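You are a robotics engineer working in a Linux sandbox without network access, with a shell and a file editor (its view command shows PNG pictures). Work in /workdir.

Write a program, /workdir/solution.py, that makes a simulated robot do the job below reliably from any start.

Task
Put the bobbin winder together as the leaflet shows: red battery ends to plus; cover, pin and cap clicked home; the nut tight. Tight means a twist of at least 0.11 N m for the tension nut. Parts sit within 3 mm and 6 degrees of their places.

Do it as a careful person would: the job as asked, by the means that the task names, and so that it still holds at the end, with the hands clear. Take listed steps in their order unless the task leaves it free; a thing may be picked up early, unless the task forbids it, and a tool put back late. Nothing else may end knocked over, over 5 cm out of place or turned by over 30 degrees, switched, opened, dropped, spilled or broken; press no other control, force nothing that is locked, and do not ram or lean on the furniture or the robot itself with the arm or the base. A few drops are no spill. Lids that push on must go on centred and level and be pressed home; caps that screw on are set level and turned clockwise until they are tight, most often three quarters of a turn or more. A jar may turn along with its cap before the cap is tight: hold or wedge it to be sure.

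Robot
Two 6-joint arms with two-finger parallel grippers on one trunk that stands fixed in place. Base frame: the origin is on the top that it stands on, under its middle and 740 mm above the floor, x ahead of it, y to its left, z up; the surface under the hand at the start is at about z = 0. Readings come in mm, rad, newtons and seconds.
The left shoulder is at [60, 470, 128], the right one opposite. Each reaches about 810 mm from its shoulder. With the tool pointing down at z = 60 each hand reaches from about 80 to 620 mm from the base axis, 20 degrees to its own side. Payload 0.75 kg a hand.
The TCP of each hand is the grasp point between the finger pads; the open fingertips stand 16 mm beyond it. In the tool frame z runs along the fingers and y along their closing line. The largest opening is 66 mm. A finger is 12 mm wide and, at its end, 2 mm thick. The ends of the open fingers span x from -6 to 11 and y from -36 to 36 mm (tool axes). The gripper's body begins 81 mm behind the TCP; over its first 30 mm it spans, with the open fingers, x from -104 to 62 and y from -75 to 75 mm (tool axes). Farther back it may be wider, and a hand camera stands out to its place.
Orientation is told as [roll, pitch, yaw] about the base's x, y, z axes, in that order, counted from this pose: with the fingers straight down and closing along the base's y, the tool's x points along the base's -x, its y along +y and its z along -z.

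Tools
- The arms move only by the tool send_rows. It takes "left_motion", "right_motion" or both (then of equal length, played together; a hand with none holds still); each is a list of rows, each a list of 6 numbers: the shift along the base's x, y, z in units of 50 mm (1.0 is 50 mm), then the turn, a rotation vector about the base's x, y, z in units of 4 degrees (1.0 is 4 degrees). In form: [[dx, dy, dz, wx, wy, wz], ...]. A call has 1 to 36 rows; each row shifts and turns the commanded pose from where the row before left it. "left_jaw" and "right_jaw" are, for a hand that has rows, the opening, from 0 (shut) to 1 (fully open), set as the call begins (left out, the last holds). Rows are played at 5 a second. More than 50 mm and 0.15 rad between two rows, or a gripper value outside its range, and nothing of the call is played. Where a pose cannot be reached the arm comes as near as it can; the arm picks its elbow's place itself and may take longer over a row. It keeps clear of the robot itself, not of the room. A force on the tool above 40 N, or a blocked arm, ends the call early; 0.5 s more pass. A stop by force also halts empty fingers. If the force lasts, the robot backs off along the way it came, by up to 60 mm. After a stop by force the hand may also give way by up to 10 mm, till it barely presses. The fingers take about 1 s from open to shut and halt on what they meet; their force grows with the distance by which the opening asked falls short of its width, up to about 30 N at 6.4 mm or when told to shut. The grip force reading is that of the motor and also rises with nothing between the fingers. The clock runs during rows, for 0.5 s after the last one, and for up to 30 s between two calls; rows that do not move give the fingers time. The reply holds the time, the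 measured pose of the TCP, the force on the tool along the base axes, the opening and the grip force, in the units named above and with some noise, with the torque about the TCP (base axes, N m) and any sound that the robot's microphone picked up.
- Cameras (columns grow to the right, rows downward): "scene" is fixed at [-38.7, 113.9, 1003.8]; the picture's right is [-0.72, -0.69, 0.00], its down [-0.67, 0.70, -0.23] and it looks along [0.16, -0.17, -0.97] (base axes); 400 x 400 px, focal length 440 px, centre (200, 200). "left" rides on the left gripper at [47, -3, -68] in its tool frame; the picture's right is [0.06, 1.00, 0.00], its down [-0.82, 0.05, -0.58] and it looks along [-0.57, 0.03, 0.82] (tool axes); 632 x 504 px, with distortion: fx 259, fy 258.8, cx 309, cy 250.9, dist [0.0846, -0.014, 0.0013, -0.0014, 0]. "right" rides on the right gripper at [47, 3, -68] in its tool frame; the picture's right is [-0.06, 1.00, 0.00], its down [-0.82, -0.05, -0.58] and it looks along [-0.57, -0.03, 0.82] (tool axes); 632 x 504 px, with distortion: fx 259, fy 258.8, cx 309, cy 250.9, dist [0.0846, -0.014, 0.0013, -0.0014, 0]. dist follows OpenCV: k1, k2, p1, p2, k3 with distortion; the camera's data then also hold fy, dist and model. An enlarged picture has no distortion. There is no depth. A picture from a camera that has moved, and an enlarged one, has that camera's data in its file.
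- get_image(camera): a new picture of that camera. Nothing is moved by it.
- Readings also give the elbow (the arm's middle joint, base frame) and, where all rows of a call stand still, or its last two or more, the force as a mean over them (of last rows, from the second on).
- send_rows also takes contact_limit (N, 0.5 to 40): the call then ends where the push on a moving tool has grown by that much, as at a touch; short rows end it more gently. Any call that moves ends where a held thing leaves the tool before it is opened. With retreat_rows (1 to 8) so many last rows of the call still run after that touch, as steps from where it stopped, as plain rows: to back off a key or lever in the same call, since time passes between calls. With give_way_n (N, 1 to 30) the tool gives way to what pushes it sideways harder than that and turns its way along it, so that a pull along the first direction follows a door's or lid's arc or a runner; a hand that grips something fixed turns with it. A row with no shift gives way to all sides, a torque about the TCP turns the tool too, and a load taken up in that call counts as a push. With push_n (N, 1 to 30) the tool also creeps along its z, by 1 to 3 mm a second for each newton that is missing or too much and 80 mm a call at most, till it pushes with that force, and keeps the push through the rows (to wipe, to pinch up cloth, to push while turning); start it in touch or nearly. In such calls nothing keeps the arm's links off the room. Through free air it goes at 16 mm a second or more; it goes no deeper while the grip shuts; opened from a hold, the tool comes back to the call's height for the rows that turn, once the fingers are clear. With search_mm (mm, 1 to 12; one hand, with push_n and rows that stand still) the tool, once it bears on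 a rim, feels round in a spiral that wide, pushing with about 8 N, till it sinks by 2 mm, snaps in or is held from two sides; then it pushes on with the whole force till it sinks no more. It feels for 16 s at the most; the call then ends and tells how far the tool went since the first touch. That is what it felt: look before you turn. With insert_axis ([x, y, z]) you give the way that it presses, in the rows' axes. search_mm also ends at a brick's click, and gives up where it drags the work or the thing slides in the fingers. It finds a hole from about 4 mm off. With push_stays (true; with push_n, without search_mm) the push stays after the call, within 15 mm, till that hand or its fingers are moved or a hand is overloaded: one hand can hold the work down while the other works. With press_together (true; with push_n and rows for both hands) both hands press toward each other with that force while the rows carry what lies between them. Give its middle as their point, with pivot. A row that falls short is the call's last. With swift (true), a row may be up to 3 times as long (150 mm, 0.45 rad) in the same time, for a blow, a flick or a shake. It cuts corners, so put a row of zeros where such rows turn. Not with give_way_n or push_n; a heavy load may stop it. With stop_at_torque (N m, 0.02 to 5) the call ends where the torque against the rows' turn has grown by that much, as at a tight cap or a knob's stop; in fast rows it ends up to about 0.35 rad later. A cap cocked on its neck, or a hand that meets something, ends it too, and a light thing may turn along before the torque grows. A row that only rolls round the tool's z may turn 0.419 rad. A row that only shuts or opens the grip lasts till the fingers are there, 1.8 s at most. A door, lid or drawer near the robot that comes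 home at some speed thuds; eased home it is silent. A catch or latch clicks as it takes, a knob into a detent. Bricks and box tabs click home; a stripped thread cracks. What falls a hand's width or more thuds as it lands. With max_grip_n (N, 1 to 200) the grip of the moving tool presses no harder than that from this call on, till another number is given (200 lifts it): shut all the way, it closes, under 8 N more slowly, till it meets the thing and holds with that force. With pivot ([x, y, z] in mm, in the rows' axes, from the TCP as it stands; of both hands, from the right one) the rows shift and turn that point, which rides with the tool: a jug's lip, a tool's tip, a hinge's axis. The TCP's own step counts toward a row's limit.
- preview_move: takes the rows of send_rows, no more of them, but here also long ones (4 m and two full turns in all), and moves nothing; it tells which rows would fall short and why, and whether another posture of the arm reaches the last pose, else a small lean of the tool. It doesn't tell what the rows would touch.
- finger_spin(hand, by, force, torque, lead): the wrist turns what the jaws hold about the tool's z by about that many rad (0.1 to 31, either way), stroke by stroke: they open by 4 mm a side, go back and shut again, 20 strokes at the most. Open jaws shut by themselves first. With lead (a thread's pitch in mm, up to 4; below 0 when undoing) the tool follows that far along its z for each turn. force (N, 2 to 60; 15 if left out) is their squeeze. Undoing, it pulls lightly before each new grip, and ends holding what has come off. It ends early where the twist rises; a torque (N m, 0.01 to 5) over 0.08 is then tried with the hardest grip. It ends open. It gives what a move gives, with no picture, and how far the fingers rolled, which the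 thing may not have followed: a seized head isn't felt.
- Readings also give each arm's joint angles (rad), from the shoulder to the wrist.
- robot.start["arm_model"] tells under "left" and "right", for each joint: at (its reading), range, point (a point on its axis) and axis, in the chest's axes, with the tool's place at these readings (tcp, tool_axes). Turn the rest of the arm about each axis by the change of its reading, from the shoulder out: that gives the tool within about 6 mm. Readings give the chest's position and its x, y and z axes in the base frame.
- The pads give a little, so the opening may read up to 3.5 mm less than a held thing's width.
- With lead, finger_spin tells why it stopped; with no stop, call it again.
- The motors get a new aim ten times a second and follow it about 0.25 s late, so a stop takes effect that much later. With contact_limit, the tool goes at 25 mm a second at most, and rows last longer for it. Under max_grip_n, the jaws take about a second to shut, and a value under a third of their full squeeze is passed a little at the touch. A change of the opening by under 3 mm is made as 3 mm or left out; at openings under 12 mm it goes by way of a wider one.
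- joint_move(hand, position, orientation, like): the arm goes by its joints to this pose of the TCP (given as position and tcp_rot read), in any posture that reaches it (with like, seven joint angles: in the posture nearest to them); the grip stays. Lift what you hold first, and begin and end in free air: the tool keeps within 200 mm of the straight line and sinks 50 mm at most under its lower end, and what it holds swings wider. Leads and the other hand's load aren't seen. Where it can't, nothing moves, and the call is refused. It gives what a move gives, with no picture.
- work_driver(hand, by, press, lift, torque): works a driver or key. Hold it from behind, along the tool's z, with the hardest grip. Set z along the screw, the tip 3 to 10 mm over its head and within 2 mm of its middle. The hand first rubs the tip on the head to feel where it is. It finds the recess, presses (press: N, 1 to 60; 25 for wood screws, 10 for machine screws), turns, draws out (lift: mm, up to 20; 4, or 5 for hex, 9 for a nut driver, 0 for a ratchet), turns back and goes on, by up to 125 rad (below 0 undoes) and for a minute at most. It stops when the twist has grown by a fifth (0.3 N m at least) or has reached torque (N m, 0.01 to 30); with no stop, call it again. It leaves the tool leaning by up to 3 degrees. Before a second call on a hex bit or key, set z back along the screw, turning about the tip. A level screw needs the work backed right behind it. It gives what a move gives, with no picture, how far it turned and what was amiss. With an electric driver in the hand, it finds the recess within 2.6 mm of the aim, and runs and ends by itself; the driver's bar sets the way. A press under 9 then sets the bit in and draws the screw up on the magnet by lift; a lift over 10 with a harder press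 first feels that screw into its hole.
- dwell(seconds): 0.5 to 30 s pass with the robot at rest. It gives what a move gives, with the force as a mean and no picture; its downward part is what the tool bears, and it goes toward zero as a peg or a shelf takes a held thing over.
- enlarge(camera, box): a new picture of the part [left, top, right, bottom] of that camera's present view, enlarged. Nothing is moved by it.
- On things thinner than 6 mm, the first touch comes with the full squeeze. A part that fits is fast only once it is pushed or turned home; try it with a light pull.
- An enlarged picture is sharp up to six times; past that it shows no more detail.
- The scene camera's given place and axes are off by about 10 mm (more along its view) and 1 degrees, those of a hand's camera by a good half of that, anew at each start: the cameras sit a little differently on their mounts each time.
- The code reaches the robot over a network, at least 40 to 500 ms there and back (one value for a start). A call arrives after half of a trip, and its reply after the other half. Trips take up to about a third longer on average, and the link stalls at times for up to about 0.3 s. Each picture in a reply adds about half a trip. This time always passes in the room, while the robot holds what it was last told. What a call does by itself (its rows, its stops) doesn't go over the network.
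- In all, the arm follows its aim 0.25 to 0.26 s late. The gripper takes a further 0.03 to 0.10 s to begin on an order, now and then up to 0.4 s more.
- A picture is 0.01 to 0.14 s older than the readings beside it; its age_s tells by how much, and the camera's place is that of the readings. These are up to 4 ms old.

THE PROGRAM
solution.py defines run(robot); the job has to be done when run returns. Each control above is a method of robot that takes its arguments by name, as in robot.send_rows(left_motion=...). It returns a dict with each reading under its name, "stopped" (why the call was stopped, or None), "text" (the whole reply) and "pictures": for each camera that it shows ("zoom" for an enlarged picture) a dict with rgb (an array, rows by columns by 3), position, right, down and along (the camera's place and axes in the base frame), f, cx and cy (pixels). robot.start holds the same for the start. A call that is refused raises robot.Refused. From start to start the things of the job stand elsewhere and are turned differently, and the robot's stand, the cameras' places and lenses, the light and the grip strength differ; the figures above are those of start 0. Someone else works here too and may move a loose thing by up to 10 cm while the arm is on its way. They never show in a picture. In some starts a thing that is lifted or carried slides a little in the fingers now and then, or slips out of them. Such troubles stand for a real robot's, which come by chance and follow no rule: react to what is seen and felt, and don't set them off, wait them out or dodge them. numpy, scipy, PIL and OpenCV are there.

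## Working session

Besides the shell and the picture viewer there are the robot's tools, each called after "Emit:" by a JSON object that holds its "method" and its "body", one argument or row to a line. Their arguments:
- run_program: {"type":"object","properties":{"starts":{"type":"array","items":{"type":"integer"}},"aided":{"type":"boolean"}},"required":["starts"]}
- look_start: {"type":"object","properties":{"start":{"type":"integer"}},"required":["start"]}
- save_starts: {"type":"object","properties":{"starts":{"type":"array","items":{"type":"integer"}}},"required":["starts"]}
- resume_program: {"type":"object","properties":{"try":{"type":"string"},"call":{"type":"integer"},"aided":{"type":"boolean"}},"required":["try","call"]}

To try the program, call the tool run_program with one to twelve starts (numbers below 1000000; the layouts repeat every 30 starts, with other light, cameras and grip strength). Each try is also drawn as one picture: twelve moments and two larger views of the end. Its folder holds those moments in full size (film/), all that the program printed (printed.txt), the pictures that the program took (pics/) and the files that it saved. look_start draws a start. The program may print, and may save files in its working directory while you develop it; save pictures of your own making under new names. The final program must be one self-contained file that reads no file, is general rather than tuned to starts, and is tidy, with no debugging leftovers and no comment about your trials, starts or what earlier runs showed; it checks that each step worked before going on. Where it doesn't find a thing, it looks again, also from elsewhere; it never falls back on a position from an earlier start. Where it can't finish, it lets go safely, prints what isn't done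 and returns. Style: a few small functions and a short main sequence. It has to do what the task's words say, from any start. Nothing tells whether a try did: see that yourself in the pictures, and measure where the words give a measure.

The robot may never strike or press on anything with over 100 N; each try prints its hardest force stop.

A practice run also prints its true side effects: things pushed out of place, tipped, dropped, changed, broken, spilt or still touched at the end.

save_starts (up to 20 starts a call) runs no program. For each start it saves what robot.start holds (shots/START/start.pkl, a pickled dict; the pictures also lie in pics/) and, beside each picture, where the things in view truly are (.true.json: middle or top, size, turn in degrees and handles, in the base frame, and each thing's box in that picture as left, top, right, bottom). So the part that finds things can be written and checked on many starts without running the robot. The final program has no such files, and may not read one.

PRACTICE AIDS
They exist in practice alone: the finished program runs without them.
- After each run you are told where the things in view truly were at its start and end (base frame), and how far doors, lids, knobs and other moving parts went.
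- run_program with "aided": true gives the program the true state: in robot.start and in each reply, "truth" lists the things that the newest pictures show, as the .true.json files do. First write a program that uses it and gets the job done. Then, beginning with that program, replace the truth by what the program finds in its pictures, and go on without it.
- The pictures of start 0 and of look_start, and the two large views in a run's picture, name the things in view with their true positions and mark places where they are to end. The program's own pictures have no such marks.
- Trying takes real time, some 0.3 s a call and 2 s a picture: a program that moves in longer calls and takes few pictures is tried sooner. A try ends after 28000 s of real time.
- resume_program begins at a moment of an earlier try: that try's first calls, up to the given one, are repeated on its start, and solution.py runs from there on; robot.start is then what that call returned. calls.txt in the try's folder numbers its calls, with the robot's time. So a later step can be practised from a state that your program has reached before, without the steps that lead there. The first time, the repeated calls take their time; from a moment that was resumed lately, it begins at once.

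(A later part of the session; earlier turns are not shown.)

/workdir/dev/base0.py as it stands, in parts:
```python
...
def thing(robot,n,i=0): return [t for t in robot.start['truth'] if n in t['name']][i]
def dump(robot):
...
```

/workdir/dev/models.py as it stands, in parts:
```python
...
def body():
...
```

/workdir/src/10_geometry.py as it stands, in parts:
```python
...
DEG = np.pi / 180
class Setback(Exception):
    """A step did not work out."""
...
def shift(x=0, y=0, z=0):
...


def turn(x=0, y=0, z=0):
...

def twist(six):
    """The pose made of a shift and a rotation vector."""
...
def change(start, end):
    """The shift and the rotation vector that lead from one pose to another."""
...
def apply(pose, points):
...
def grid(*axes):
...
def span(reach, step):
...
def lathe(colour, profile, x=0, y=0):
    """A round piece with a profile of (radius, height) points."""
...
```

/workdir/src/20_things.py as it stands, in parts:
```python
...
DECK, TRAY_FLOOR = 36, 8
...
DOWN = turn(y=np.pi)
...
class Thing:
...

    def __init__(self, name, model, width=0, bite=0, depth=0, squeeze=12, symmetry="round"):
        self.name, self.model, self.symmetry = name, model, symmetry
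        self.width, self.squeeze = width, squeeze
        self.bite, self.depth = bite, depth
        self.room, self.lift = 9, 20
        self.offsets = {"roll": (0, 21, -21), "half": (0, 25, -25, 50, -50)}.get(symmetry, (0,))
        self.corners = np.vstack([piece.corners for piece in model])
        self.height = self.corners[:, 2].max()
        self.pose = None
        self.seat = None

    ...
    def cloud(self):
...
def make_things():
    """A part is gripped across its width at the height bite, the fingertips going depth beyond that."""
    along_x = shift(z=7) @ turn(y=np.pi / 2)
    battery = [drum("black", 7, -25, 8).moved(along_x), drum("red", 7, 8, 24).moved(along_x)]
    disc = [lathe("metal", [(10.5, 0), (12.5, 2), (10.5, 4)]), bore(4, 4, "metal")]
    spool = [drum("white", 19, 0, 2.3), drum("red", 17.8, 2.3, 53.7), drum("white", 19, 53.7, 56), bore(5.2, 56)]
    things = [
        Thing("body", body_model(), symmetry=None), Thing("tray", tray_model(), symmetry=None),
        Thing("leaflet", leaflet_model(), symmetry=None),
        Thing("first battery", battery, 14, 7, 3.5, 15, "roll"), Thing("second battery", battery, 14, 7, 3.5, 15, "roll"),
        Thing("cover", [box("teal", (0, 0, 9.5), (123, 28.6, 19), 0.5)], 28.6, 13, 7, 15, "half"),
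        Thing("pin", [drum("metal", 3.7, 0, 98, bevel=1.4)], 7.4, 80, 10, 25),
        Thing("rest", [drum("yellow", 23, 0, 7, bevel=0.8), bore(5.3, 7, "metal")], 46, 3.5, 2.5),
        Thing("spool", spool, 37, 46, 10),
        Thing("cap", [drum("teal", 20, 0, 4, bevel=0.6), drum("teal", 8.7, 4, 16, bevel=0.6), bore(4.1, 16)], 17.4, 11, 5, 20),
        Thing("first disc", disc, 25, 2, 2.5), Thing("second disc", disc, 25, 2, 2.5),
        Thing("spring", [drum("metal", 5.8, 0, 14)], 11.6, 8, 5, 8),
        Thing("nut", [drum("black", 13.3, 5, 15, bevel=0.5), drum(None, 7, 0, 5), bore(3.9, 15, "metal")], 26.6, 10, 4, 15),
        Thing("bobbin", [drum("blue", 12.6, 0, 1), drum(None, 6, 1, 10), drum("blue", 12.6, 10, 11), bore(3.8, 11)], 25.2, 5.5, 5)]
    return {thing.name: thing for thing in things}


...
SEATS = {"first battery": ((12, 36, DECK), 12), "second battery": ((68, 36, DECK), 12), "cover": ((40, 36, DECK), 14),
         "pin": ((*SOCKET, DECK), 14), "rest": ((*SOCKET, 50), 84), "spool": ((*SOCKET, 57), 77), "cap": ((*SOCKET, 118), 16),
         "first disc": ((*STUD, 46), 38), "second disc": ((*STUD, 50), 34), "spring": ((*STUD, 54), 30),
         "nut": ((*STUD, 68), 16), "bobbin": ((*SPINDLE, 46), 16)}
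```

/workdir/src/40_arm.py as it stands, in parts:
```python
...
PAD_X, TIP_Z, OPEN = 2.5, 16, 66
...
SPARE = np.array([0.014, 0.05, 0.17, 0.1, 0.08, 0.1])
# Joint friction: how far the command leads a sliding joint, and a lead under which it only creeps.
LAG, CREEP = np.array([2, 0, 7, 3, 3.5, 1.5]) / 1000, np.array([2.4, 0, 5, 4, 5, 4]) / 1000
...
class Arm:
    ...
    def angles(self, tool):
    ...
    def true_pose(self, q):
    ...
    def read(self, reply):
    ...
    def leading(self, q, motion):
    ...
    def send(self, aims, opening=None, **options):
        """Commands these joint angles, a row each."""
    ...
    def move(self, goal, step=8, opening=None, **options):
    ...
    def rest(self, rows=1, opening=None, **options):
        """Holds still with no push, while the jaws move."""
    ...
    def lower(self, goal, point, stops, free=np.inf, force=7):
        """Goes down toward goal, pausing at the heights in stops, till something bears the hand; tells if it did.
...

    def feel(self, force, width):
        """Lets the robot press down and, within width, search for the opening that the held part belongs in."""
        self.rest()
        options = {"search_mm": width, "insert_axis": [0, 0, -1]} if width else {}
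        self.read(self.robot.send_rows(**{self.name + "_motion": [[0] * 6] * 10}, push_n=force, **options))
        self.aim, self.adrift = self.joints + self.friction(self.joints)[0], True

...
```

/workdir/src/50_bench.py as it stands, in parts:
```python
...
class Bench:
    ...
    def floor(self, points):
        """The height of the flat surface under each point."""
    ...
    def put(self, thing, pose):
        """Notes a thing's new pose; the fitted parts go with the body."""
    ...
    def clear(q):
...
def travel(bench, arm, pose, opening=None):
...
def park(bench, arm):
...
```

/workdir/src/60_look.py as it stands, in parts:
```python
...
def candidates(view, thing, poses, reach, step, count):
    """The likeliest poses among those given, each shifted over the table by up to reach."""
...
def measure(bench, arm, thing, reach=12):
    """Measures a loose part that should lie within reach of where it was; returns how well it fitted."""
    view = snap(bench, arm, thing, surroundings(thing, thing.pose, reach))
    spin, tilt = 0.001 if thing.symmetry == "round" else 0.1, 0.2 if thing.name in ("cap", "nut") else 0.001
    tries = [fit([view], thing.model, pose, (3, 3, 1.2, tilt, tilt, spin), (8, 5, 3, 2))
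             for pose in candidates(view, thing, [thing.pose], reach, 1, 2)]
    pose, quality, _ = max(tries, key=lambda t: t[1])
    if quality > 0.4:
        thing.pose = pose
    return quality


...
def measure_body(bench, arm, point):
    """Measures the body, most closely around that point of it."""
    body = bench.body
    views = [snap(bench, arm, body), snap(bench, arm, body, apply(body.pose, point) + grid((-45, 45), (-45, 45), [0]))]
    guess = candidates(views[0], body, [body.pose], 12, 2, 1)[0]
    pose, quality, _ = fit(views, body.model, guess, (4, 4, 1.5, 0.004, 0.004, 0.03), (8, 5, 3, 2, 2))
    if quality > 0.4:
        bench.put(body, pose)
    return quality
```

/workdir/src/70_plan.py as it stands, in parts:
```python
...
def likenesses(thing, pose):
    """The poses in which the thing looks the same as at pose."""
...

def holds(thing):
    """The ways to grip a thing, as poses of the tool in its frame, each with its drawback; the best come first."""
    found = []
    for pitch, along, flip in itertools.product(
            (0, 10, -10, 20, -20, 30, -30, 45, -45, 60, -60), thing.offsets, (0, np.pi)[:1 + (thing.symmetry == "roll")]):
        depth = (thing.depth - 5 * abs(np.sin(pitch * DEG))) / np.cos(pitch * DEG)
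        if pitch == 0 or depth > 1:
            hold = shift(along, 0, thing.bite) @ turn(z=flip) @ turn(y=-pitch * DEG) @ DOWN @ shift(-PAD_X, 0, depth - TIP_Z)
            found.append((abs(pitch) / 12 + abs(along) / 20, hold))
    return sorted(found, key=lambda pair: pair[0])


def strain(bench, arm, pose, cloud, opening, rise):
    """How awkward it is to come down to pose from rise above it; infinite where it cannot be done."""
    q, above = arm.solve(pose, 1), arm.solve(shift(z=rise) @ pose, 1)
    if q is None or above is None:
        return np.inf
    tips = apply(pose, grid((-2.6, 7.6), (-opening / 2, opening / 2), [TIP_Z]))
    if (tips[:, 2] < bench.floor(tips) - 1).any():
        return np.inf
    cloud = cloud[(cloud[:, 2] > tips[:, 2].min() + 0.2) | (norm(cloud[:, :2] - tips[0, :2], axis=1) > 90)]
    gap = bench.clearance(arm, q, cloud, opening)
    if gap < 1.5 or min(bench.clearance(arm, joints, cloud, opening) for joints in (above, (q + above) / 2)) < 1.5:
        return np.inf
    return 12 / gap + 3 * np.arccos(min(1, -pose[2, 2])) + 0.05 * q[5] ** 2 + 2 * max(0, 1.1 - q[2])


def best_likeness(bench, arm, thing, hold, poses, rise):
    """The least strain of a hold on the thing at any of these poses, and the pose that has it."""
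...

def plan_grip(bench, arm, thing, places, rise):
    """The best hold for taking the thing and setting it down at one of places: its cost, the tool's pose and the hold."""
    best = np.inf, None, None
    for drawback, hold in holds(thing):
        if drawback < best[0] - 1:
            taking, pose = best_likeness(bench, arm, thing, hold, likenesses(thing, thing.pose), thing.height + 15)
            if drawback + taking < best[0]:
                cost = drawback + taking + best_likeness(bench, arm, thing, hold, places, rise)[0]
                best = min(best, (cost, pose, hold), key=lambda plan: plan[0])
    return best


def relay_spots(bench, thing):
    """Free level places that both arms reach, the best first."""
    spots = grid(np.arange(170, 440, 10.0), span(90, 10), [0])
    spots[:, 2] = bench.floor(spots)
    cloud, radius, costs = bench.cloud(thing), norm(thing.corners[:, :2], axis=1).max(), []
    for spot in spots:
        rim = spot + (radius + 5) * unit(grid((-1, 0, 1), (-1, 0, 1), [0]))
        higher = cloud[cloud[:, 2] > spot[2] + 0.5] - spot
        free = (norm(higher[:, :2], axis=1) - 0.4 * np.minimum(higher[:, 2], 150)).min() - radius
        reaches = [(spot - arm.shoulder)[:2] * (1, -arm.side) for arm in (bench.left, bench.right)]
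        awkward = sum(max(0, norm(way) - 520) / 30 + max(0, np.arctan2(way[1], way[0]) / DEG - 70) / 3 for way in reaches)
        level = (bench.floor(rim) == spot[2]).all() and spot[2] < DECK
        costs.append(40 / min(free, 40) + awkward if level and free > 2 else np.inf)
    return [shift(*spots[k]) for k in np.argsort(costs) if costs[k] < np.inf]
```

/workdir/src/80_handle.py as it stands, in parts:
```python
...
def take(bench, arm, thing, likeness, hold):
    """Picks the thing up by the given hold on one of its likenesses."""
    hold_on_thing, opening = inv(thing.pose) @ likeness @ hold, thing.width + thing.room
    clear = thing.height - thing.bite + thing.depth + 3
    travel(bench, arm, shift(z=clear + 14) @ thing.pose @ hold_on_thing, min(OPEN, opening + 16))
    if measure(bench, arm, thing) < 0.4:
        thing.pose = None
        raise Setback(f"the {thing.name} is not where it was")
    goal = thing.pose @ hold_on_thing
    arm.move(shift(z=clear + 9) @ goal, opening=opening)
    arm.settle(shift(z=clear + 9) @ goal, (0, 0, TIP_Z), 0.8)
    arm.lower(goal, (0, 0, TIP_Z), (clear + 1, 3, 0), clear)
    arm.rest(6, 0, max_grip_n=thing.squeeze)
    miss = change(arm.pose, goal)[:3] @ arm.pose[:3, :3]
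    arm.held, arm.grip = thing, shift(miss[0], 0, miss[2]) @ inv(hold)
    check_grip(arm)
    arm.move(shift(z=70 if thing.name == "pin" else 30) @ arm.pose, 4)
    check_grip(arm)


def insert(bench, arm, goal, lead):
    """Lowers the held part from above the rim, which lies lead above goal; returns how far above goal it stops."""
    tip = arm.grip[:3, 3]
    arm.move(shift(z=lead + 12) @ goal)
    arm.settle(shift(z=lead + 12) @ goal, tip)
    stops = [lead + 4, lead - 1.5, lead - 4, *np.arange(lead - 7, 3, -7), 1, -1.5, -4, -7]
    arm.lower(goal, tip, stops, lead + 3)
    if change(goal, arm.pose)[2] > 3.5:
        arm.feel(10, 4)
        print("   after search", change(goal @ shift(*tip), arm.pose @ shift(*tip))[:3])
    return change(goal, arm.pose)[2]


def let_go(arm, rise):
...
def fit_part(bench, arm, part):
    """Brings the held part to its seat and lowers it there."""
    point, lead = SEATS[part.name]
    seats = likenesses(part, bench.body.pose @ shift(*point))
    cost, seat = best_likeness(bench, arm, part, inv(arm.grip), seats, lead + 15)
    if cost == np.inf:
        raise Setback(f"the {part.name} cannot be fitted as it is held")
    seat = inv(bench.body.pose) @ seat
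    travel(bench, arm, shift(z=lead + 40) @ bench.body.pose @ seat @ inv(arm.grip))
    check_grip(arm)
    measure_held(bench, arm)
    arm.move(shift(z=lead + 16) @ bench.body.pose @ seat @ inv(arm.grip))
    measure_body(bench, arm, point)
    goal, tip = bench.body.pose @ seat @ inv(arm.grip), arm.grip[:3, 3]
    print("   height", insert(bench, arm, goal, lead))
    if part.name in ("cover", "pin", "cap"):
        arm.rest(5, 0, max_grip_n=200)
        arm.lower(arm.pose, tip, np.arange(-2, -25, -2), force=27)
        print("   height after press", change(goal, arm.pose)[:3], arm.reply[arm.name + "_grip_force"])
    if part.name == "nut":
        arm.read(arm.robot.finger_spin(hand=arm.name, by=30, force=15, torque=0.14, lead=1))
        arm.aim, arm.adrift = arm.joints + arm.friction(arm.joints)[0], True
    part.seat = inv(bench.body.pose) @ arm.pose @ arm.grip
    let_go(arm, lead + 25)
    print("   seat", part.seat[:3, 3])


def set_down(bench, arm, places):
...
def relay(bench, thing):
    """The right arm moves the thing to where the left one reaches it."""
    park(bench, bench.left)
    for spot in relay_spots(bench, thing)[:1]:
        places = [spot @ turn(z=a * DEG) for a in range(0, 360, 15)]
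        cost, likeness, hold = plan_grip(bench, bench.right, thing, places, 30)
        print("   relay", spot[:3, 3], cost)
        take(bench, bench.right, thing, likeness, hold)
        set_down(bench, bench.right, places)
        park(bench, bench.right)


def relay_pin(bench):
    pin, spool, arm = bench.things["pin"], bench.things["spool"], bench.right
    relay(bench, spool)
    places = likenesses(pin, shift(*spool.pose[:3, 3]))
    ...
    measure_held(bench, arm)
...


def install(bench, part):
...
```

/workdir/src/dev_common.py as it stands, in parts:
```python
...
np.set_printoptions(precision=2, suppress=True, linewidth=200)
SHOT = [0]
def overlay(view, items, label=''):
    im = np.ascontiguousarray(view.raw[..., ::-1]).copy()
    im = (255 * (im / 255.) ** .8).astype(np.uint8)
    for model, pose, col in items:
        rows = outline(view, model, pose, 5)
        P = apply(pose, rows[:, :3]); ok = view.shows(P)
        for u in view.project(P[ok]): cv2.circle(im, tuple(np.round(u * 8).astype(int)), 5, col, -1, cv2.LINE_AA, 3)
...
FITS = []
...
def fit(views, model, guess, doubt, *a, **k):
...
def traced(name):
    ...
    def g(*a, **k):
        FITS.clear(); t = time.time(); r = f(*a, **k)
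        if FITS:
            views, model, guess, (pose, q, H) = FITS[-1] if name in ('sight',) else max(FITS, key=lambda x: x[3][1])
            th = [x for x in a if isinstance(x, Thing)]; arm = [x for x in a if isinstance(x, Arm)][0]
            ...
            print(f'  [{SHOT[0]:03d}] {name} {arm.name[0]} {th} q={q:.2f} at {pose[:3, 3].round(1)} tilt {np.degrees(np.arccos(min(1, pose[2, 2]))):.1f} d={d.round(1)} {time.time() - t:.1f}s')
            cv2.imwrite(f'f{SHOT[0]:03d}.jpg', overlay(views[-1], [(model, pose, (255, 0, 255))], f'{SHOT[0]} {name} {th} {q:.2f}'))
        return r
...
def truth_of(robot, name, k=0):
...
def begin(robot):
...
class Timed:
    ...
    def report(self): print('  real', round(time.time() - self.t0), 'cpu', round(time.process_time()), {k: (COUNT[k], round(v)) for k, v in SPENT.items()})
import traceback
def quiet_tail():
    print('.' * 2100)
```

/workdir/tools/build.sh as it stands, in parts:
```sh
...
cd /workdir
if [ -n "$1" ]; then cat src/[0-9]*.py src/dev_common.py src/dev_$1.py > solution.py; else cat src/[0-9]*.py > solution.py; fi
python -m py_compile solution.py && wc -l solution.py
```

View /workdir/view/m.png

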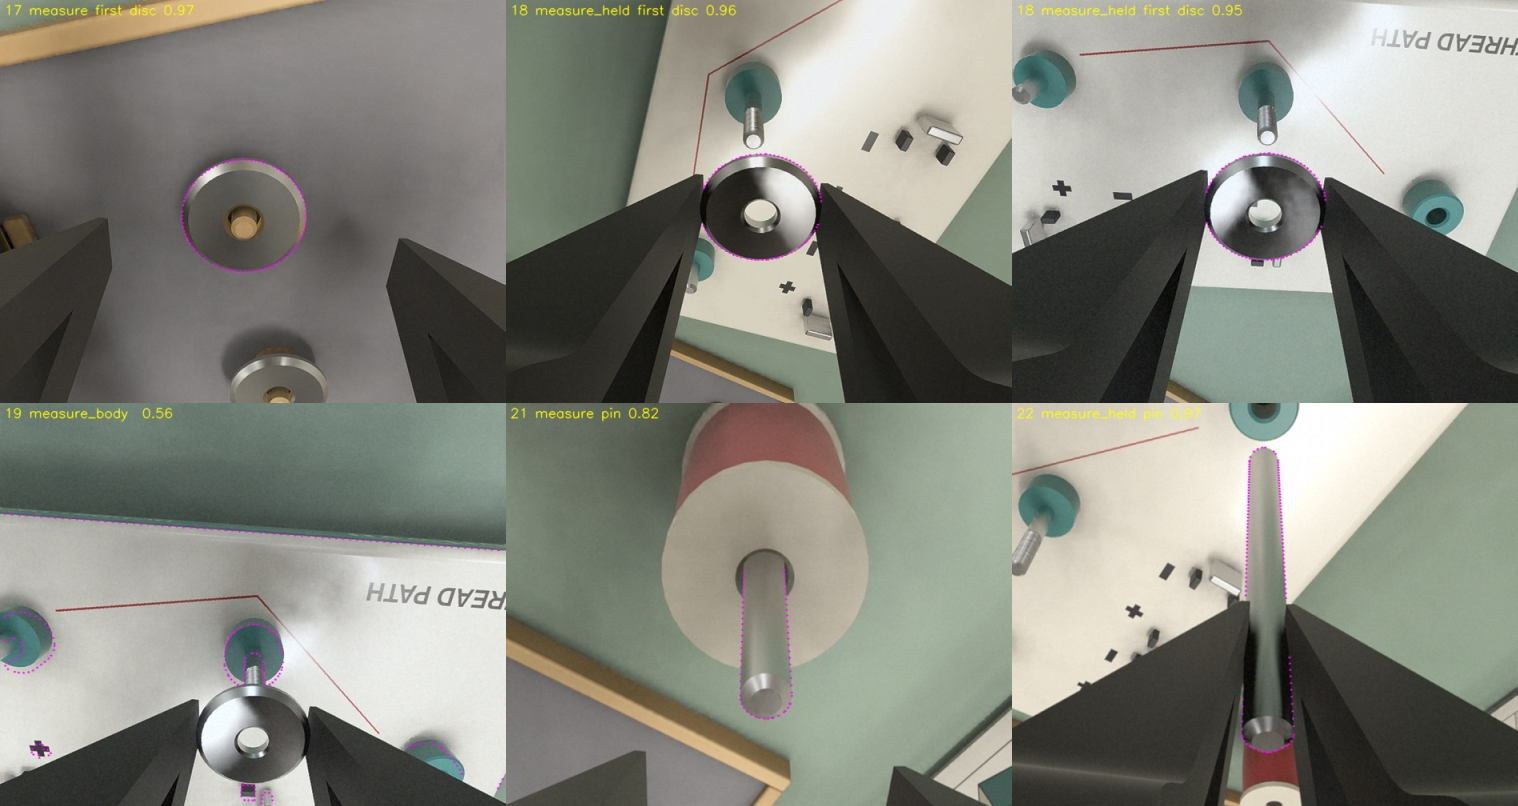

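```bash
cd /workdir; python - <<'E'
s=open('src/dev_common.py').read()
s=s.replace('SHOT = [0]\n','''SHOT = [0]
import builtins, io
LOG = open('log.txt', 'w', buffering=1)
def print(*a, **k): k.pop('file', None); builtins.print(*a, **k, file=LOG)
say = builtins.print
def pack(v): return dict(png=cv2.imencode('.png', v.raw)[1], focal=v.focal, centre=v.centre, dist=v.distortion, eye=v.eye, joints=getattr(v, 'joints', None), screens=[([(p.colour, p.corners) for p in m], pose) for m, pose in v.screens])
''')
s=s.replace("""            cv2.imwrite(f'f{SHOT[0]:03d}.jpg',""","""            pickle.dump(dict(kind=name, thing=th, arm=arm.name, views=[pack(v) for v in views], guess=guess, pose=pose, q=q, tool=arm.pose, before=before, marks=[(t.name, t.pose) for t in a[0].things.values()] if isinstance(a[0], Bench) else None), open(f'f{SHOT[0]:03d}.pkl', 'wb'))
            cv2.imwrite(f'f{SHOT[0]:03d}.jpg',""")
s=s.replace("FITS.clear(); t = time.time(); r","before = [x.pose for x in a if isinstance(x, Thing)]; FITS.clear(); t = time.time(); r")
s=s.replace("FITS[-1] if name in ('sight',)","FITS[-1] if name in ('sight', 'measure_body')")
s=s[:s.index('def quiet_tail')]
open('src/dev_common.py','w').write(s)

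s=open('src/60_look.py').read()
old=s[s.index('    guess = candidates(views[0], body'):]
new='''    doubt = (4, 4, 1.5, 0.004, 0.004, 0.03)
    tries = [fit(views[:1], body.model, pose, doubt, (8, 5, 3)) for pose in [body.pose, *candidates(views[0], body, [body.pose], 12, 2, 2)]]
    pose, quality, _ = fit(views, body.model, max(tries, key=lambda t: t[1])[0], doubt, (5, 3, 2, 2))
    if quality > 0.65:
        bench.put(body, pose)
    return quality
'''
s=s.replace(old,new)
s=s.replace("(3, 3, 1.2, tilt","(3, 3, 0.8, tilt")
open('src/60_look.py','w').write(s)

s=open('src/20_things.py').read()
s=s.replace('squeeze=12','squeeze=25').replace('14, 7, 3.5, 15,','14, 7, 3.5, 25,').replace('13, 7, 15, "half"','13, 7, 25, "half"').replace('11, 5, 20)','11, 5)').replace('8, 5, 8)','8, 5, 15)').replace('26.6, 10, 4, 15)','26.6, 10, 4)').replace('disc, 25, 2, 2.5)','disc, 25, 2, 4)')
s=s.replace('disc = [lathe("metal", [(10.5, 0), (12.5, 2), (10.5, 4)])','disc = [lathe("metal", [(10.5, 0), (12.5, 1.3), (12.5, 2.7), (10.5, 4)])').replace('46, 3.5, 2.5)','46, 3.5, 5)').replace('25.2, 5.5, 5)','25.2, 5.5, 7)')
open('src/20_things.py','w').write(s)

s=open('src/70_plan.py').read()
old=s[s.index('def holds('):s.index('def strain(')]
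new='''def holds(thing, deepest):
    """The ways to grip a thing, as poses of the tool in its frame, each with its drawback; the best come first."""
    found = []
    for pitch, along, flip in itertools.product(
            (0, 10, -10, 20, -20, 30, -30, 45, -45, 60, -60), thing.offsets, (0, np.pi)[:1 + (thing.symmetry == "roll")]):
        depth = (min(thing.depth, deepest) - 5 * abs(np.sin(pitch * DEG))) / np.cos(pitch * DEG)
        if pitch == 0 or depth > min(2, thing.depth / 3):
            hold = shift(along, 0, thing.bite) @ turn(z=flip) @ turn(y=-pitch * DEG) @ DOWN @ shift(-PAD_X, 0, depth - TIP_Z)
            found.append((abs(pitch) / 12 + abs(along) / 20, hold))
    return sorted(found, key=lambda pair: pair[0])


'''
s=s.replace(old,new)
s=s.replace('''def plan_grip(bench, arm, thing, places, rise):''','''def plan_grip(bench, arm, thing, places, rise, deepest=np.inf):''')
s=s.replace('''    for drawback, hold in holds(thing):''','''    bite = apply(thing.pose, [(0, 0, thing.bite)])
    for drawback, hold in holds(thing, min(deepest, bite[0, 2] - bench.floor(bite)[0])):''')
old=s[s.index('def relay_spots('):]
new='''def relay_places(bench, thing):
    """The thing's poses at the best free, level place that both arms reach."""
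    spots = grid(np.arange(170, 440, 12.0), span(96, 12), [0])
    spots[:, 2] = bench.floor(spots)
    cloud, (length, breadth) = bench.cloud(thing), np.abs(thing.corners[:, :2]).max(0)
    yaws = [0] if thing.symmetry == "round" else np.arange(6) * 30 * DEG
    ranked = []
    for spot, yaw in itertools.product(spots, yaws):
        pose = shift(*spot) @ turn(z=yaw)
        rim = apply(pose, grid((-length - 4, length + 4), (-breadth - 4, breadth + 4), [0]))
        if spot[2] < DECK and (bench.floor(rim) == spot[2]).all():
            near = apply(inv(pose), cloud[(cloud[:, 2] > spot[2] + 0.5) & (norm(cloud - spot, axis=1) < length + 90)])
            beside = norm(np.maximum(np.abs(near[:, :2]) - (length - breadth, 0), 0), axis=1) - breadth
            free = (beside - 0.3 * np.minimum(near[:, 2], 60)).min(initial=20)
            ways = [(spot - arm.shoulder)[:2] * (1, -arm.side) for arm in (bench.left, bench.right)]
            awkward = sum(max(0, norm(way) - 520) / 25 + max(0, np.arctan2(way[1], way[0]) / DEG - 70) / 2 for way in ways)
            if free > 2:
                ranked.append((20 / free + awkward, pose))
    best = np.inf, None
    for cost, pose in sorted(ranked, key=lambda pair: pair[0])[:40:4]:
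        places = [pose, pose @ turn(z=np.pi)] if thing.symmetry == "roll" else likenesses(thing, pose)
        hold = holds(thing, thing.bite)[0][1]
        cost += sum(min(12, best_likeness(bench, arm, thing, hold, places, 30)[0]) for arm in (bench.left, bench.right))
        best = min(best, (cost, places), key=lambda pair: pair[0])
    if best[1] is None:
        raise Setback(f"no room to set the {thing.name} down")
    return best[1]
'''
s=s.replace(old,new)
open('src/70_plan.py','w').write(s)

s=open('src/80_handle.py').read()
old=s[s.index('    for spot in relay_spots'):s.index('def relay_pin')]
new='''    places = relay_places(bench, thing)
    cost, likeness, hold = plan_grip(bench, bench.right, thing, places, 30, thing.bite + 1)
    print("   relay", places[0][:3, 3], cost)
    take(bench, bench.right, thing, likeness, hold)
    set_down(bench, bench.right, places)
    park(bench, bench.right)


'''
s=s.replace(old,new)
s=s.replace('''    arm.lower(goal, (0, 0, TIP_Z), (clear + 1, 3, 0), clear)
''','''    on_floor = apply(goal, [(0, 0, TIP_Z)])[0, 2] < bench.floor(goal[None, :3, 3])[0] + 1.5
    arm.lower(goal, (0, 0, TIP_Z), (clear + 1, 2, 0, -1.5, -3, -4.5)[:6 if on_floor else 3], clear, 3.5)
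''')
s=s.replace('''    if change(goal, arm.pose)[2] > 3.5:
        arm.feel(10, 4)''','''    if change(goal, arm.pose)[2] > lead - 3:
        arm.feel(8, 4)''')
s=s.replace('''        arm.lower(arm.pose, tip, np.arange(-2, -25, -2), force=27)
''','''        arm.press(goal, tip, 28)
''')
s=s.replace('''        arm.read(arm.robot.finger_spin(hand=arm.name, by=30, force=15, torque=0.14, lead=1))
''','''        arm.rest(2)
        for _ in range(5):
            arm.read(arm.robot.finger_spin(hand=arm.name, by=15, force=15, torque=0.14, lead=1))
            print("   spun", change(goal, arm.pose), arm.reply["left_wrist_torque"])
            if "twist" in arm.reply["text"]:
                break
''')
s=s.replace('''    part.seat = inv(bench.body.pose) @ arm.pose @ arm.grip
    let_go(arm, lead + 25)
    print("   seat", part.seat[:3, 3])''','''    let_go(arm, lead + 25)
    part.seat, part.pose = seat, bench.body.pose @ seat
    measure(bench, arm, part, 4)
    print("   seat off", (inv(bench.body.pose @ seat) @ part.pose)[:3, 3])''')
open('src/80_handle.py','w').write(s)

s=open('src/40_arm.py').read()
s=s.replace('''    def feel(''','''    def press(self, goal, point, force):
        """Pushes straight down above goal, ever harder up to force or till a catch is heard."""
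        self.heard = ""
        for push in np.arange(8, force + 1, 4):
            level = shift(z=change(goal, self.pose)[2] - 0.5) @ goal
            q = self.angles(level @ inv(twist(self.errors[6:]))) - self.errors[:6]
            sink = [(apply(self.true_pose(q) - self.true_pose(q + d), point))[2] / 0.1 for d in np.eye(6) * 1e-4]
            aim = self.leading(q, self.angles(shift(z=-12) @ level) - self.angles(level)) + push * np.array(sink) / STIFFNESS
            self.send(list(np.linspace(self.aim, aim, 4)[1:]) + [aim])
            print("    press", push, change(goal @ shift(*point), self.pose @ shift(*point))[:3], self.reply[self.name + "_force"])
            if self.heard or self.load > force + 2:
                break

    def feel(''')
s=s.replace('# Joint friction:','STIFFNESS = np.array([100, 140, 100, 40, 40, 40])\n# Joint friction:')
open('src/40_arm.py','w').write(s)
E
cat > src/dev_t2.py <<'E'
def ident(bench):
    arm = bench.left; D = []
    spot = bench.body.pose @ shift(-60, -40, DECK)
    at = lambda h: shift(*spot[:3, 3]) @ shift(z=16 + h) @ turn(z=-1) @ DOWN
    travel(bench, arm, at(30), 0); arm.lower(at(0), (0, 0, 16), (12, 4, 1, -1, -2, -3), 3, 8)
    base = arm.aim
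    for j, amp in (0, 10), (1, 20), (2, 15), (3, 15), (4, 15), (5, 15):
        for s in 1, -1, 0:
            aim = base + np.eye(6)[j] * amp * s / 1000; arm.send([aim] * 5)
            D.append((arm.joints, aim, arm.reply['left_mean force'], arm.reply['left_wrist_torque']))
    pickle.dump(D, open('data.pkl', 'wb')); arm.move(at(30))
def run(robot):
    robot = Timed(robot); bench = begin(robot); names = list(SEATS)
    k = int(truth_of(robot, 'winder body')['centre'][0])
    if k == 305: ident(bench)
    for name in {267: names[3:7], 256: names[7:], 305: names[7:], 227: names[3:7], 253: names[7:]}[k]:
        try: install(bench, bench.things[name])
        except Exception as e:
            print(traceback.format_exc()); say('failed at', name, repr(e)); return
        robot.report()
    park(bench, bench.left)
E
tools/build.sh t2
```

```text
1161 solution.py
```

Emit:
{"method": "run_program", "body": {
  "starts": [17,5,6,10],
  "aided": true
}}

```text
start 17: the program ran to its end; ended at 251 s after 115 calls; force stops 0; side effects: none; picture: runs/024_start17/film.png
truly, at the start (base frame, mm): bobbin winder body middle [267.0, 165.0, 42.0], turned -125.0 degrees; battery middle [240.0, -54.0, 15.0], turned 132.0 degrees; battery middle [185.0, -54.0, 15.0], turned 132.0 degrees; spool rest middle [366.0, -107.0, 19.0], turned -89.0 degrees; piecing thread spool middle [556.0, -239.0, 28.0], turned -170.0 degrees; tension disc middle [300.0, -43.0, 18.0], turned -89.0 degrees; tension disc middle [301.0, -93.0, 18.0], turned -89.0 degrees; large bobbin middle [302.0, -243.0, 20.0], turned -89.0 degrees; battery cover middle [212.0, -194.0, 18.0], turned -89.0 degrees; spool pin middle [367.0, -242.0, 57.0], turned -89.0 degrees; spool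 cap middle [411.0, -331.0, 8.0], turned 53.0 degrees; tension nut middle [259.0, -149.0, 16.0], turned -168.0 degrees; grey parts tray middle [276.0, -143.0, 13.0], turned -89.0 degrees; bobbin winder leaflet middle [582.0, 24.0, 133.0], turned -91.0 degrees
truly, at the end (base frame, mm): bobbin winder body middle [356.0, 148.0, 42.0], turned -125.0 degrees; battery middle [240.0, -54.0, 15.0], turned -41.0 degrees; battery middle [185.0, -54.0, 15.0], turned -41.0 degrees; spool rest middle [366.0, -107.0, 19.0], turned -89.0 degrees; piecing thread spool middle [457.0, 121.0, 19.0], turned -122.0 degrees; tension disc middle [300.0, -43.0, 18.0], turned -89.0 degrees; tension disc middle [301.0, -93.0, 18.0], turned -89.0 degrees; tension spring middle [242.0, -111.0, 15.0], turned -174.0 degrees; large bobbin middle [302.0, -243.0, 20.0], turned -89.0 degrees; battery cover middle [212.0, -194.0, 18.0], turned -89.0 degrees; spool pin middle [376.0, 10.0, 4.0], turned -80.0 degrees; spool cap middle [411.0, -331.0, 8.0], turned 53.0 degrees; tension nut middle [259.0, -149.0, 16.0], turned -168.0 degrees; bobbin winder leaflet middle [582.0, 24.0, 133.0], turned -91.0 degrees; grey parts tray middle [276.0, -143.0, 13.0], turned -89.0 degrees
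failed at pin Setback('the pin is not where it was')

start 5: the program ran to its end; ended at 231 s after 126 calls; force stops 0; side effects: bw disc1 is still touched; picture: runs/024_start5/film.png
truly, at the start (base frame, mm): bobbin winder body middle [305.0, 211.0, 42.0], turned -90.0 degrees; battery middle [275.0, -47.0, 15.0], turned 144.0 degrees; battery middle [221.0, -36.0, 15.0], turned 144.0 degrees; spool rest middle [387.0, -125.0, 19.0], turned -101.0 degrees; piecing thread spool middle [373.0, -194.0, 36.0], turned -101.0 degrees; tension disc middle [336.0, -48.0, 18.0], turned -101.0 degrees; tension disc middle [326.0, -98.0, 18.0], turned -101.0 degrees; tension spring middle [257.0, -172.0, 15.0], turned 110.0 degrees; large bobbin middle [297.0, -245.0, 20.0], turned -101.0 degrees; battery cover middle [218.0, -178.0, 18.0], turned -101.0 degrees; spool pin middle [360.0, -257.0, 57.0], turned -101.0 degrees; spool cap middle [423.0, -7.0, 14.0], turned -128.0 degrees; tension nut middle [307.0, -196.0, 16.0], turned -101.0 degrees; grey parts tray middle [292.0, -142.0, 13.0], turned -101.0 degrees; bobbin winder leaflet middle [580.0, 75.0, 133.0], turned -90.0 degrees
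truly, at the end (base frame, mm): bobbin winder body middle [305.0, 211.0, 42.0], turned -90.0 degrees; battery middle [275.0, -47.0, 15.0], turned 127.0 degrees; battery middle [221.0, -36.0, 15.0], turned 127.0 degrees; spool rest middle [387.0, -125.0, 19.0], turned -101.0 degrees; piecing thread spool middle [373.0, -194.0, 36.0], turned -101.0 degrees; tension disc middle [271.0, 215.0, 48.0], turned -104.0 degrees; tension disc middle [325.0, -99.0, 47.0], turned -101.0 degrees; large bobbin middle [297.0, -245.0, 20.0], turned -101.0 degrees; battery cover middle [218.0, -178.0, 18.0], turned -101.0 degrees; spool cap middle [423.0, -7.0, 14.0], turned -128.0 degrees; tension nut middle [307.0, -196.0, 16.0], turned -101.0 degrees; grey parts tray middle [292.0, -142.0, 13.0], turned -101.0 degrees; bobbin winder leaflet middle [580.0, 75.0, 133.0], turned -90.0 degrees
failed at second disc Setback('no place to set the second disc down')

start 6: the program ran to its end; ended at 175 s after 82 calls; force stops 0; side effects: bw pin is still touched; picture: runs/024_start6/film.png
truly, at the start (base frame, mm): bobbin winder body middle [227.0, 104.0, 42.0], turned -93.0 degrees; battery middle [247.0, -112.0, 15.0], turned 122.0 degrees; battery middle [192.0, -115.0, 15.0], turned 122.0 degrees; spool rest middle [374.0, -162.0, 19.0], turned -88.0 degrees; piecing thread spool middle [377.0, -16.0, 28.0], turned 121.0 degrees; tension disc middle [306.0, -100.0, 18.0], turned -88.0 degrees; tension disc middle [308.0, -150.0, 18.0], turned -88.0 degrees; tension spring middle [276.0, -239.0, 15.0], turned 2.0 degrees; large bobbin middle [314.0, -300.0, 20.0], turned -88.0 degrees; battery cover middle [209.0, -271.0, 18.0], turned -111.0 degrees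; spool pin middle [379.0, -297.0, 57.0], turned -88.0 degrees; spool cap middle [464.0, -326.0, 8.0], turned -8.0 degrees; tension nut middle [312.0, -250.0, 16.0], turned -88.0 degrees; grey parts tray middle [285.0, -201.0, 13.0], turned -88.0 degrees; bobbin winder leaflet middle [544.0, -34.0, 133.0], turned -92.0 degrees
truly, at the end (base frame, mm): bobbin winder body middle [227.0, 104.0, 42.0], turned -93.0 degrees; battery middle [247.0, -112.0, 15.0], turned -27.0 degrees; battery middle [192.0, -115.0, 15.0], turned -27.0 degrees; spool rest middle [374.0, -162.0, 19.0], turned -88.0 degrees; piecing thread spool middle [336.0, -2.0, 28.0], turned -16.0 degrees; tension disc middle [306.0, -100.0, 18.0], turned -88.0 degrees; tension disc middle [308.0, -150.0, 18.0], turned -88.0 degrees; tension spring middle [276.0, -239.0, 15.0], turned 2.0 degrees; large bobbin middle [314.0, -300.0, 20.0], turned -88.0 degrees; battery cover middle [209.0, -271.0, 18.0], turned -111.0 degrees; spool pin middle [380.0, -297.0, 127.0], turned -88.0 degrees; spool cap middle [464.0, -326.0, 8.0], turned -8.0 degrees; tension nut middle [312.0, -250.0, 16.0], turned -88.0 degrees; grey parts tray middle [285.0, -201.0, 13.0], turned -88.0 degrees; bobbin winder leaflet middle [544.0, -34.0, 133.0], turned -92.0 degrees
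failed at pin Setback("out of the right arm's reach")

start 10: the program ran to its end; ended at 680 s after 238 calls; force stops 0; side effects: bw bobbin is still touched; picture: runs/024_start10/film.png
truly, at the start (base frame, mm): bobbin winder body middle [253.0, 167.0, 42.0], turned 40.0 degrees; battery middle [259.0, -50.0, 15.0], turned 140.0 degrees; battery middle [204.0, -50.0, 15.0], turned 140.0 degrees; spool rest middle [384.0, -105.0, 19.0], turned -90.0 degrees; piecing thread spool middle [483.0, -273.0, 28.0], turned 76.0 degrees; tension disc middle [319.0, -40.0, 18.0], turned -90.0 degrees; tension disc middle [319.0, -90.0, 18.0], turned -90.0 degrees; tension spring middle [339.0, -152.0, 15.0], turned -113.0 degrees; large bobbin middle [319.0, -240.0, 20.0], turned -90.0 degrees; battery cover middle [229.0, -190.0, 18.0], turned -90.0 degrees; spool pin middle [384.0, -240.0, 57.0], turned -90.0 degrees; spool cap middle [445.0, -200.0, 13.0], turned 105.0 degrees; tension nut middle [319.0, -190.0, 16.0], turned -90.0 degrees; grey parts tray middle [294.0, -140.0, 13.0], turned -90.0 degrees; bobbin winder leaflet middle [581.0, 48.0, 133.0], turned -89.0 degrees
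truly, at the end (base frame, mm): bobbin winder body middle [247.0, 170.0, 42.0], turned 36.0 degrees; battery middle [259.0, -50.0, 15.0], turned 111.0 degrees; battery middle [204.0, -50.0, 15.0], turned 111.0 degrees; spool rest middle [384.0, -105.0, 19.0], turned -90.0 degrees; piecing thread spool middle [483.0, -273.0, 28.0], turned 76.0 degrees; tension disc middle [263.0, 139.0, 48.0], turned -12.0 degrees; tension disc middle [263.0, 139.0, 52.0], turned 167.0 degrees; tension spring middle [263.0, 139.0, 61.0], turned 117.0 degrees; large bobbin middle [318.0, -239.0, 50.0], turned -90.0 degrees; battery cover middle [229.0, -190.0, 18.0], turned -90.0 degrees; spool pin middle [384.0, -240.0, 57.0], turned -90.0 degrees; spool cap middle [445.0, -200.0, 13.0], turned 104.0 degrees; tension nut middle [263.0, 139.0, 75.0], turned 169.0 degrees; grey parts tray middle [294.0, -140.0, 13.0], turned -90.0 degrees; bobbin winder leaflet middle [581.0, 48.0, 133.0], turned -89.0 degrees
failed at bobbin Setback('no place to set the bobbin down')
```

```bash
cd /workdir; show(){ awk '/direct/{f=1} f' runs/$1/log.txt | grep -v '^  File\|^    [a-z~^ ]*[(~^]\|^Traceback' | cut -c1-330; }; echo 17; show 024_start17; echo 10; show 024_start10; echo 5;  show 024_start5 | tail -7
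```

```text
17
pin direct inf
   relay [386.  24.   0.] 3.605586739884746
  [017] measure r spool q=0.74 at [ 570.5 -252.6    1.8] tilt 0.1 d=[-0.7 -0.   1.8 -0.  -0.   0. ] 1.5s
    width 36.8 37 22.8
  [018] measure_held r spool q=0.71 at [386.7  26.7  38.1] tilt 0.4 d=[ 1.5 -0.1 -0.  -0.2 -1.4  0.1] 1.6s
  [019] measure r pin q=0.70 at [ 379.7 -253.4    7.7] tilt 0.1 d=[-0.4  0.  -0.3 -0.1  0.1  0. ] 1.9s
    width 6.1 7.4 30.8
  [020] measure_held r pin q=0.60 at [392.6  30.5  98.5] tilt 0.5 d=[ 0.1 -0.3  0.8 -0.3 -0.3 -0. ] 2.6s
  [021] measure r spool q=0.02 at [381.1  24.3  -0. ] tilt 0.0 d=[ 0.1  0.3 -0.  -0.   0.   0. ] 1.8s
   height 37.29820113158243
    ! r 239 ['heard: thud']
   then 2.6814605730742853
  [022] measure l pin q=0.12 at [404.3  31.9   0.1] tilt 0.0 d=[ 0.3  0.7  0.1 -0.   0.   0. ] 1.4s
    try: install(bench, bench.things[name])
    raise Setback(f"the {thing.name} is not where it was")
<run_path>.Setback: the pin is not where it was

10
first disc direct 3.4468253575441845
  [017] measure l first disc q=0.63 at [318.3 -42.4  15.9] tilt 0.0 d=[-0.   0.7 -0.1 -0.   0.   0. ] 1.2s
    width 23.7 25 23.2
  [018] measure_held l first disc q=0.85 at [270.8 137.  124.1] tilt 1.6 d=[-0.1  0.1  0.9  0.1  1.5 -0. ] 1.4s
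  [019] measure_body l  q=0.79 at [253.5 166.1   0.4] tilt 0.1 d=[ 0.1  0.2  0.3  0.2 -0.1 -0. ] 3.0s
   height -0.37924283572622386
  [020] measure l first disc q=0.71 at [270.9 136.7  46.1] tilt 0.1 d=[-0.3 -0.1 -0.3 -0.   0.   0. ] 1.6s
   seat off [-0.28 -0.1  -0.26]
  real 221 cpu 15 {'send_rows': (43, 154), 'joint_move': (19, 21), 'get_image': (17, 25), 'enlarge': (6, 7)}
second disc direct 7.623501045921172
  [021] measure l second disc q=0.48 at [318.8 -94.6  14. ] tilt 0.0 d=[ 1.2  0.6 -2.  -0.   0.  -0. ] 1.4s
    width 24.0 25 22.9
  [022] measure_held l second disc q=0.50 at [269.8 136.8 125.6] tilt 0.9 d=[-0.5  0.1  2.6 -0.1  0.4 -0. ] 1.2s
  [023] measure_body l  q=0.84 at [253.3 165.8   0.9] tilt 0.5 d=[-0.2  0.3  0.5  0.2 -0.2  0.2] 3.1s
   height 5.019170717584657
  [024] measure l second disc q=0.81 at [271.1 134.6  49.3] tilt 0.5 d=[ 0.3 -0.1 -1.3  0.   0.   0. ] 1.4s
   seat off [ 1.21 -0.52 -1.34]
  real 306 cpu 17 {'send_rows': (69, 227), 'joint_move': (21, 23), 'get_image': (18, 26), 'enlarge': (10, 12)}
spring direct 9.611770778746292
   relay [242.  24.   0.] 2.54789758124884
  [025] measure r spring q=0.74 at [ 337.9 -153.8    8.5] tilt 0.0 d=[0.2 0.2 0.5 0.  0.  0. ] 1.3s
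    width 11.7 11.6 12.1
  [026] measure_held r spring q=0.70 at [241.2  23.6  20.5] tilt 4.8 d=[ 1.3  0.  -1.5  0.1 -5.1 -0. ] 1.3s
   then 2.665649389595616
  [027] measure l spring q=0.48 at [242.1  22.3  -0.7] tilt 0.0 d=[ 0.2 -0.4 -0.7 -0.   0.   0. ] 1.2s
    width 11.7 11.6 12.3
  [028] measure_held l spring q=0.61 at [271.4 134.6 121.3] tilt 4.6 d=[ 2.1  0.2 -1.3 -0.  -5.3  0. ] 1.2s
  [029] measure_body l  q=0.78 at [253.2 166.    0.4] tilt 0.1 d=[ 0.1 -0.1  0.3 -0.2 -0.1  0. ] 2.6s
   height -3.606327079280476
  [030] measure l spring q=0.53 at [270.8 138.2  54.3] tilt 0.1 d=[ 0.3 -0.1 -0.  -0.   0.  -0. ] 1.2s
   seat off [-1.53  0.73 -0.04]
  real 460 cpu 29 {'send_rows': (112, 354), 'joint_move': (27, 30), 'get_image': (19, 27), 'enlarge': (16, 20)}
nut direct inf
   relay [266.  24.   0.] 1.6584840806328982
  [031] measure r nut q=0.55 at [ 318.5 -191.9    8.4] tilt 0.9 d=[-0.4 -0.  -0.1  0.1  0.9 -0. ] 1.1s
    width 25.8 26.6 22.2
  [032] measure_held r nut q=0.53 at [266.3  23.5  23.2] tilt 0.6 d=[-0.2 -0.1 -0.3 -0.1  0.4  0. ] 1.1s
   then 1.5771840342627736
  [033] measure l nut q=0.51 at [265.7  23.7  -0.3] tilt 0.4 d=[-0.6 -0.5 -0.3 -0.2  0.4  0. ] 1.3s
    width 25.8 26.6 22.9
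  [034] measure_held l nut q=0.59 at [270.1 137.6 124.3] tilt 3.4 d=[ 0.2  0.1  0.4 -0.2  2.9  0. ] 1.6s
  [035] measure_body l  q=0.83 at [253.4 165.9  -0. ] tilt 0.1 d=[-0.   0.2  0.2  0.1 -0.1  0. ] 2.8s
   height 5.344236802843724
    ! l 426 ['fingers rolled: 6.912', 'strokes: 4']
   spun [ -2.41   2.03 -18.8    0.07  -0.11  -2.59] [0.05, 0.09, 0.04]
    ! l 485 ['fingers rolled: 2.967', 'strokes: 2', 'stopped: the grip shut on nothing']
   spun [ -0.39   0.81 -18.59  -0.04   0.11   2.29] [0.04, 0.26, -0.02]
    ! l 535 ['fingers rolled: 14.992', 'strokes: 6']
   spun [  0.26  -0.31 -17.92  -0.01   0.01  -0.09] [-0.04, 0.06, -0.03]
    ! l 611 ['fingers rolled: 11.606', 'strokes: 8']
   spun [  1.65   0.66 -17.43  -0.01   0.03   0.53] [0.01, 0.06, 0.01]
    ! l 648 ['fingers rolled: 6.161', 'strokes: 5', 'stopped: the twist at the wrist rose to the torque asked for']
   spun [  1.42   2.4  -19.73   0.03  -0.06  -1.78] [-0.01, -0.03, -0.03]
  [036] measure l nut q=0.16 at [267.5 138.2  67.9] tilt 6.2 d=[-0.1 -0.6 -0.  -5.8  2.3 -0. ] 1.3s
   seat off [0. 0. 0.]
  real 1134 cpu 37 {'send_rows': (147, 455), 'joint_move': (33, 36), 'get_image': (20, 29), 'enlarge': (22, 27), 'finger_spin': (5, 552)}
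bobbin direct inf
   relay [266.  24.   0.] 4.011143240472876
  [037] measure r bobbin q=0.81 at [ 319.3 -242.5   15.5] tilt 0.0 d=[ 0.1  0.2  1.5 -0.   0.  -0. ] 1.3s
    width 24.3 25.2 22.0
    try: install(bench, bench.things[name])
    relay_pin(bench) if part.name == "pin" else relay(bench, part)
    set_down(bench, bench.right, places)
    raise Setback(f"no place to set the {thing.name} down")
<run_path>.Setback: no place to set the bobbin down

5
    width 24.0 25 22.7
    try: install(bench, bench.things[name])
    relay_pin(bench) if part.name == "pin" else relay(bench, part)
    set_down(bench, bench.right, places)
    raise Setback(f"no place to set the {thing.name} down")
<run_path>.Setback: no place to set the second disc down
```

```bash
cd /workdir; R=runs/024_start10; python tools/mont.py view/m.png 4 0.62 $R/f025.jpg $R/f028.jpg $R/f030.jpg $R/f031.jpg $R/f034.jpg $R/f036.jpg $R/f037.jpg $R/f021.jpg runs/024_start17/f018.jpg runs/024_start17/f021.jpg $R/f022.jpg runs/024_start17/f022.jpg;  grep lower $R/log.txt | cut -c1-300; grep -n 'sight' runs/024_start17/log.txt | cut -c1-75
```

```text
    lower l (0.0,0.8,7.9|2) (0.6,-0.3,1.4|2) (-0.1,0.7,-3.0|2)
    lower l (-0.1,-0.5,42.1|2) (-0.1,-0.1,36.8|2) (0.2,-0.8,34.8|2) (0.3,-0.9,31.6|3) (0.3,-0.8,25.3|4) (0.3,-1.0,18.5|2) (0.5,-1.0,11.6|2) (0.5,-1.1,2.5|2) (0.4,-0.9,-0.1|5) (0.5,-1.0,-0.4|11)
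    lower l (0.2,1.5,7.7|3) (0.2,0.3,0.6|2) (0.2,-0.2,-0.8|1)
    lower l (0.1,-0.3,38.4|2) (-0.1,0.1,33.5|4) (0.7,-0.6,32.6|4) (0.9,-1.2,28.8|4) (0.9,-1.1,22.0|2) (1.0,-1.3,15.5|4) (0.8,-1.2,6.8|3) (0.7,-1.7,5.0|11)
    lower r (0.0,-0.9,15.2|3) (0.4,0.2,0.9|2) (0.7,0.4,-0.9|2)
    lower r (0.3,-2.3,9.6|1) (-0.7,-2.3,-0.1|1) (-0.4,-1.2,-1.8|3) (-0.3,-0.6,-1.9|5) (-0.2,-0.1,-2.1|8)
    lower l (-0.3,1.2,13.0|0) (0.7,-1.2,2.4|2) (0.6,-0.9,-0.0|2)
    lower l (0.3,-0.5,34.6|2) (-0.1,0.4,29.0|2) (0.4,-0.6,25.9|2) (0.5,-0.9,23.7|3) (0.4,-0.7,16.3|2) (0.6,-1.0,8.9|3) (0.6,-1.0,2.3|3) (0.6,-0.9,-1.0|2) (0.4,-0.9,-2.5|7) (0.3,-0.9,-3.6|10)
    lower r (-0.4,0.3,12.2|1) (-0.1,0.1,2.0|2) (-0.3,-0.2,-0.3|2)
    lower r (1.0,-0.4,10.3|2) (0.1,-1.0,2.3|2) (0.2,-0.7,-0.3|2) (0.1,-0.8,-0.5|6)
    lower l (0.6,-0.4,12.9|2) (0.2,-0.6,2.1|2) (-0.1,0.5,-0.4|1)
    lower l (-0.0,0.5,20.3|2) (-0.0,0.5,14.8|2) (0.3,-0.0,11.8|2) (0.2,-0.2,9.2|3) (0.7,-1.0,5.3|15)
    lower r (-0.7,0.4,16.3|3) (-0.7,0.5,1.1|2) (-0.7,0.3,-0.6|3)
5:  [003] sight r tray q=0.84 at [ 263.  -151.3    0.5] tilt 4.6 d=[-0. -0.
6:  [004] sight r tray q=0.93 at [ 274.4 -142.7   -0.4] tilt 0.8 d=[ 0. -0.
7:  [005] sight r tray q=0.89 at [ 293.6 -151.1    0.3] tilt 0.6 d=[-0. -0.
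8:  [006] sight r tray q=0.88 at [ 292.2 -151.4    0.2] tilt 0.3 d=[-0. -0.
9:  [007] sight r tray q=0.81 at [ 292.2 -152.    -0. ] tilt 0.1 d=[ 0.  0.
10:  [008] sight r tray q=0.96 at [ 292.3 -151.8   -0.4] tilt 0.1 d=[-0.  0
11:  [009] sight r body q=0.11 at [305.7 186.9  10.6] tilt 4.3 d=[-0.3  0. 
12:  [010] sight l body q=0.42 at [320.8  92.7   1.4] tilt 4.0 d=[-0.1 -0.1
13:  [011] sight l body q=0.92 at [345.2 141.   -3.7] tilt 4.6 d=[ 0.  0. -
14:  [012] sight l body q=0.93 at [271.9 149.5  -6.8] tilt 9.9 d=[-0.  -0. 
15:  [013] sight l body q=0.95 at [258.6 157.4   7.7] tilt 2.5 d=[ 0. -0.  
16:  [014] sight l body q=0.94 at [309.8 120.2  -1.8] tilt 0.7 d=[-0.  0.  
17:  [015] sight l tray q=0.21 at [ 253.1 -161.5    9. ] tilt 3.9 d=[0.  0.
18:  [016] sight l tray q=0.38 at [ 259.2 -162.    -0.8] tilt 1.1 d=[ 0.3 -
```

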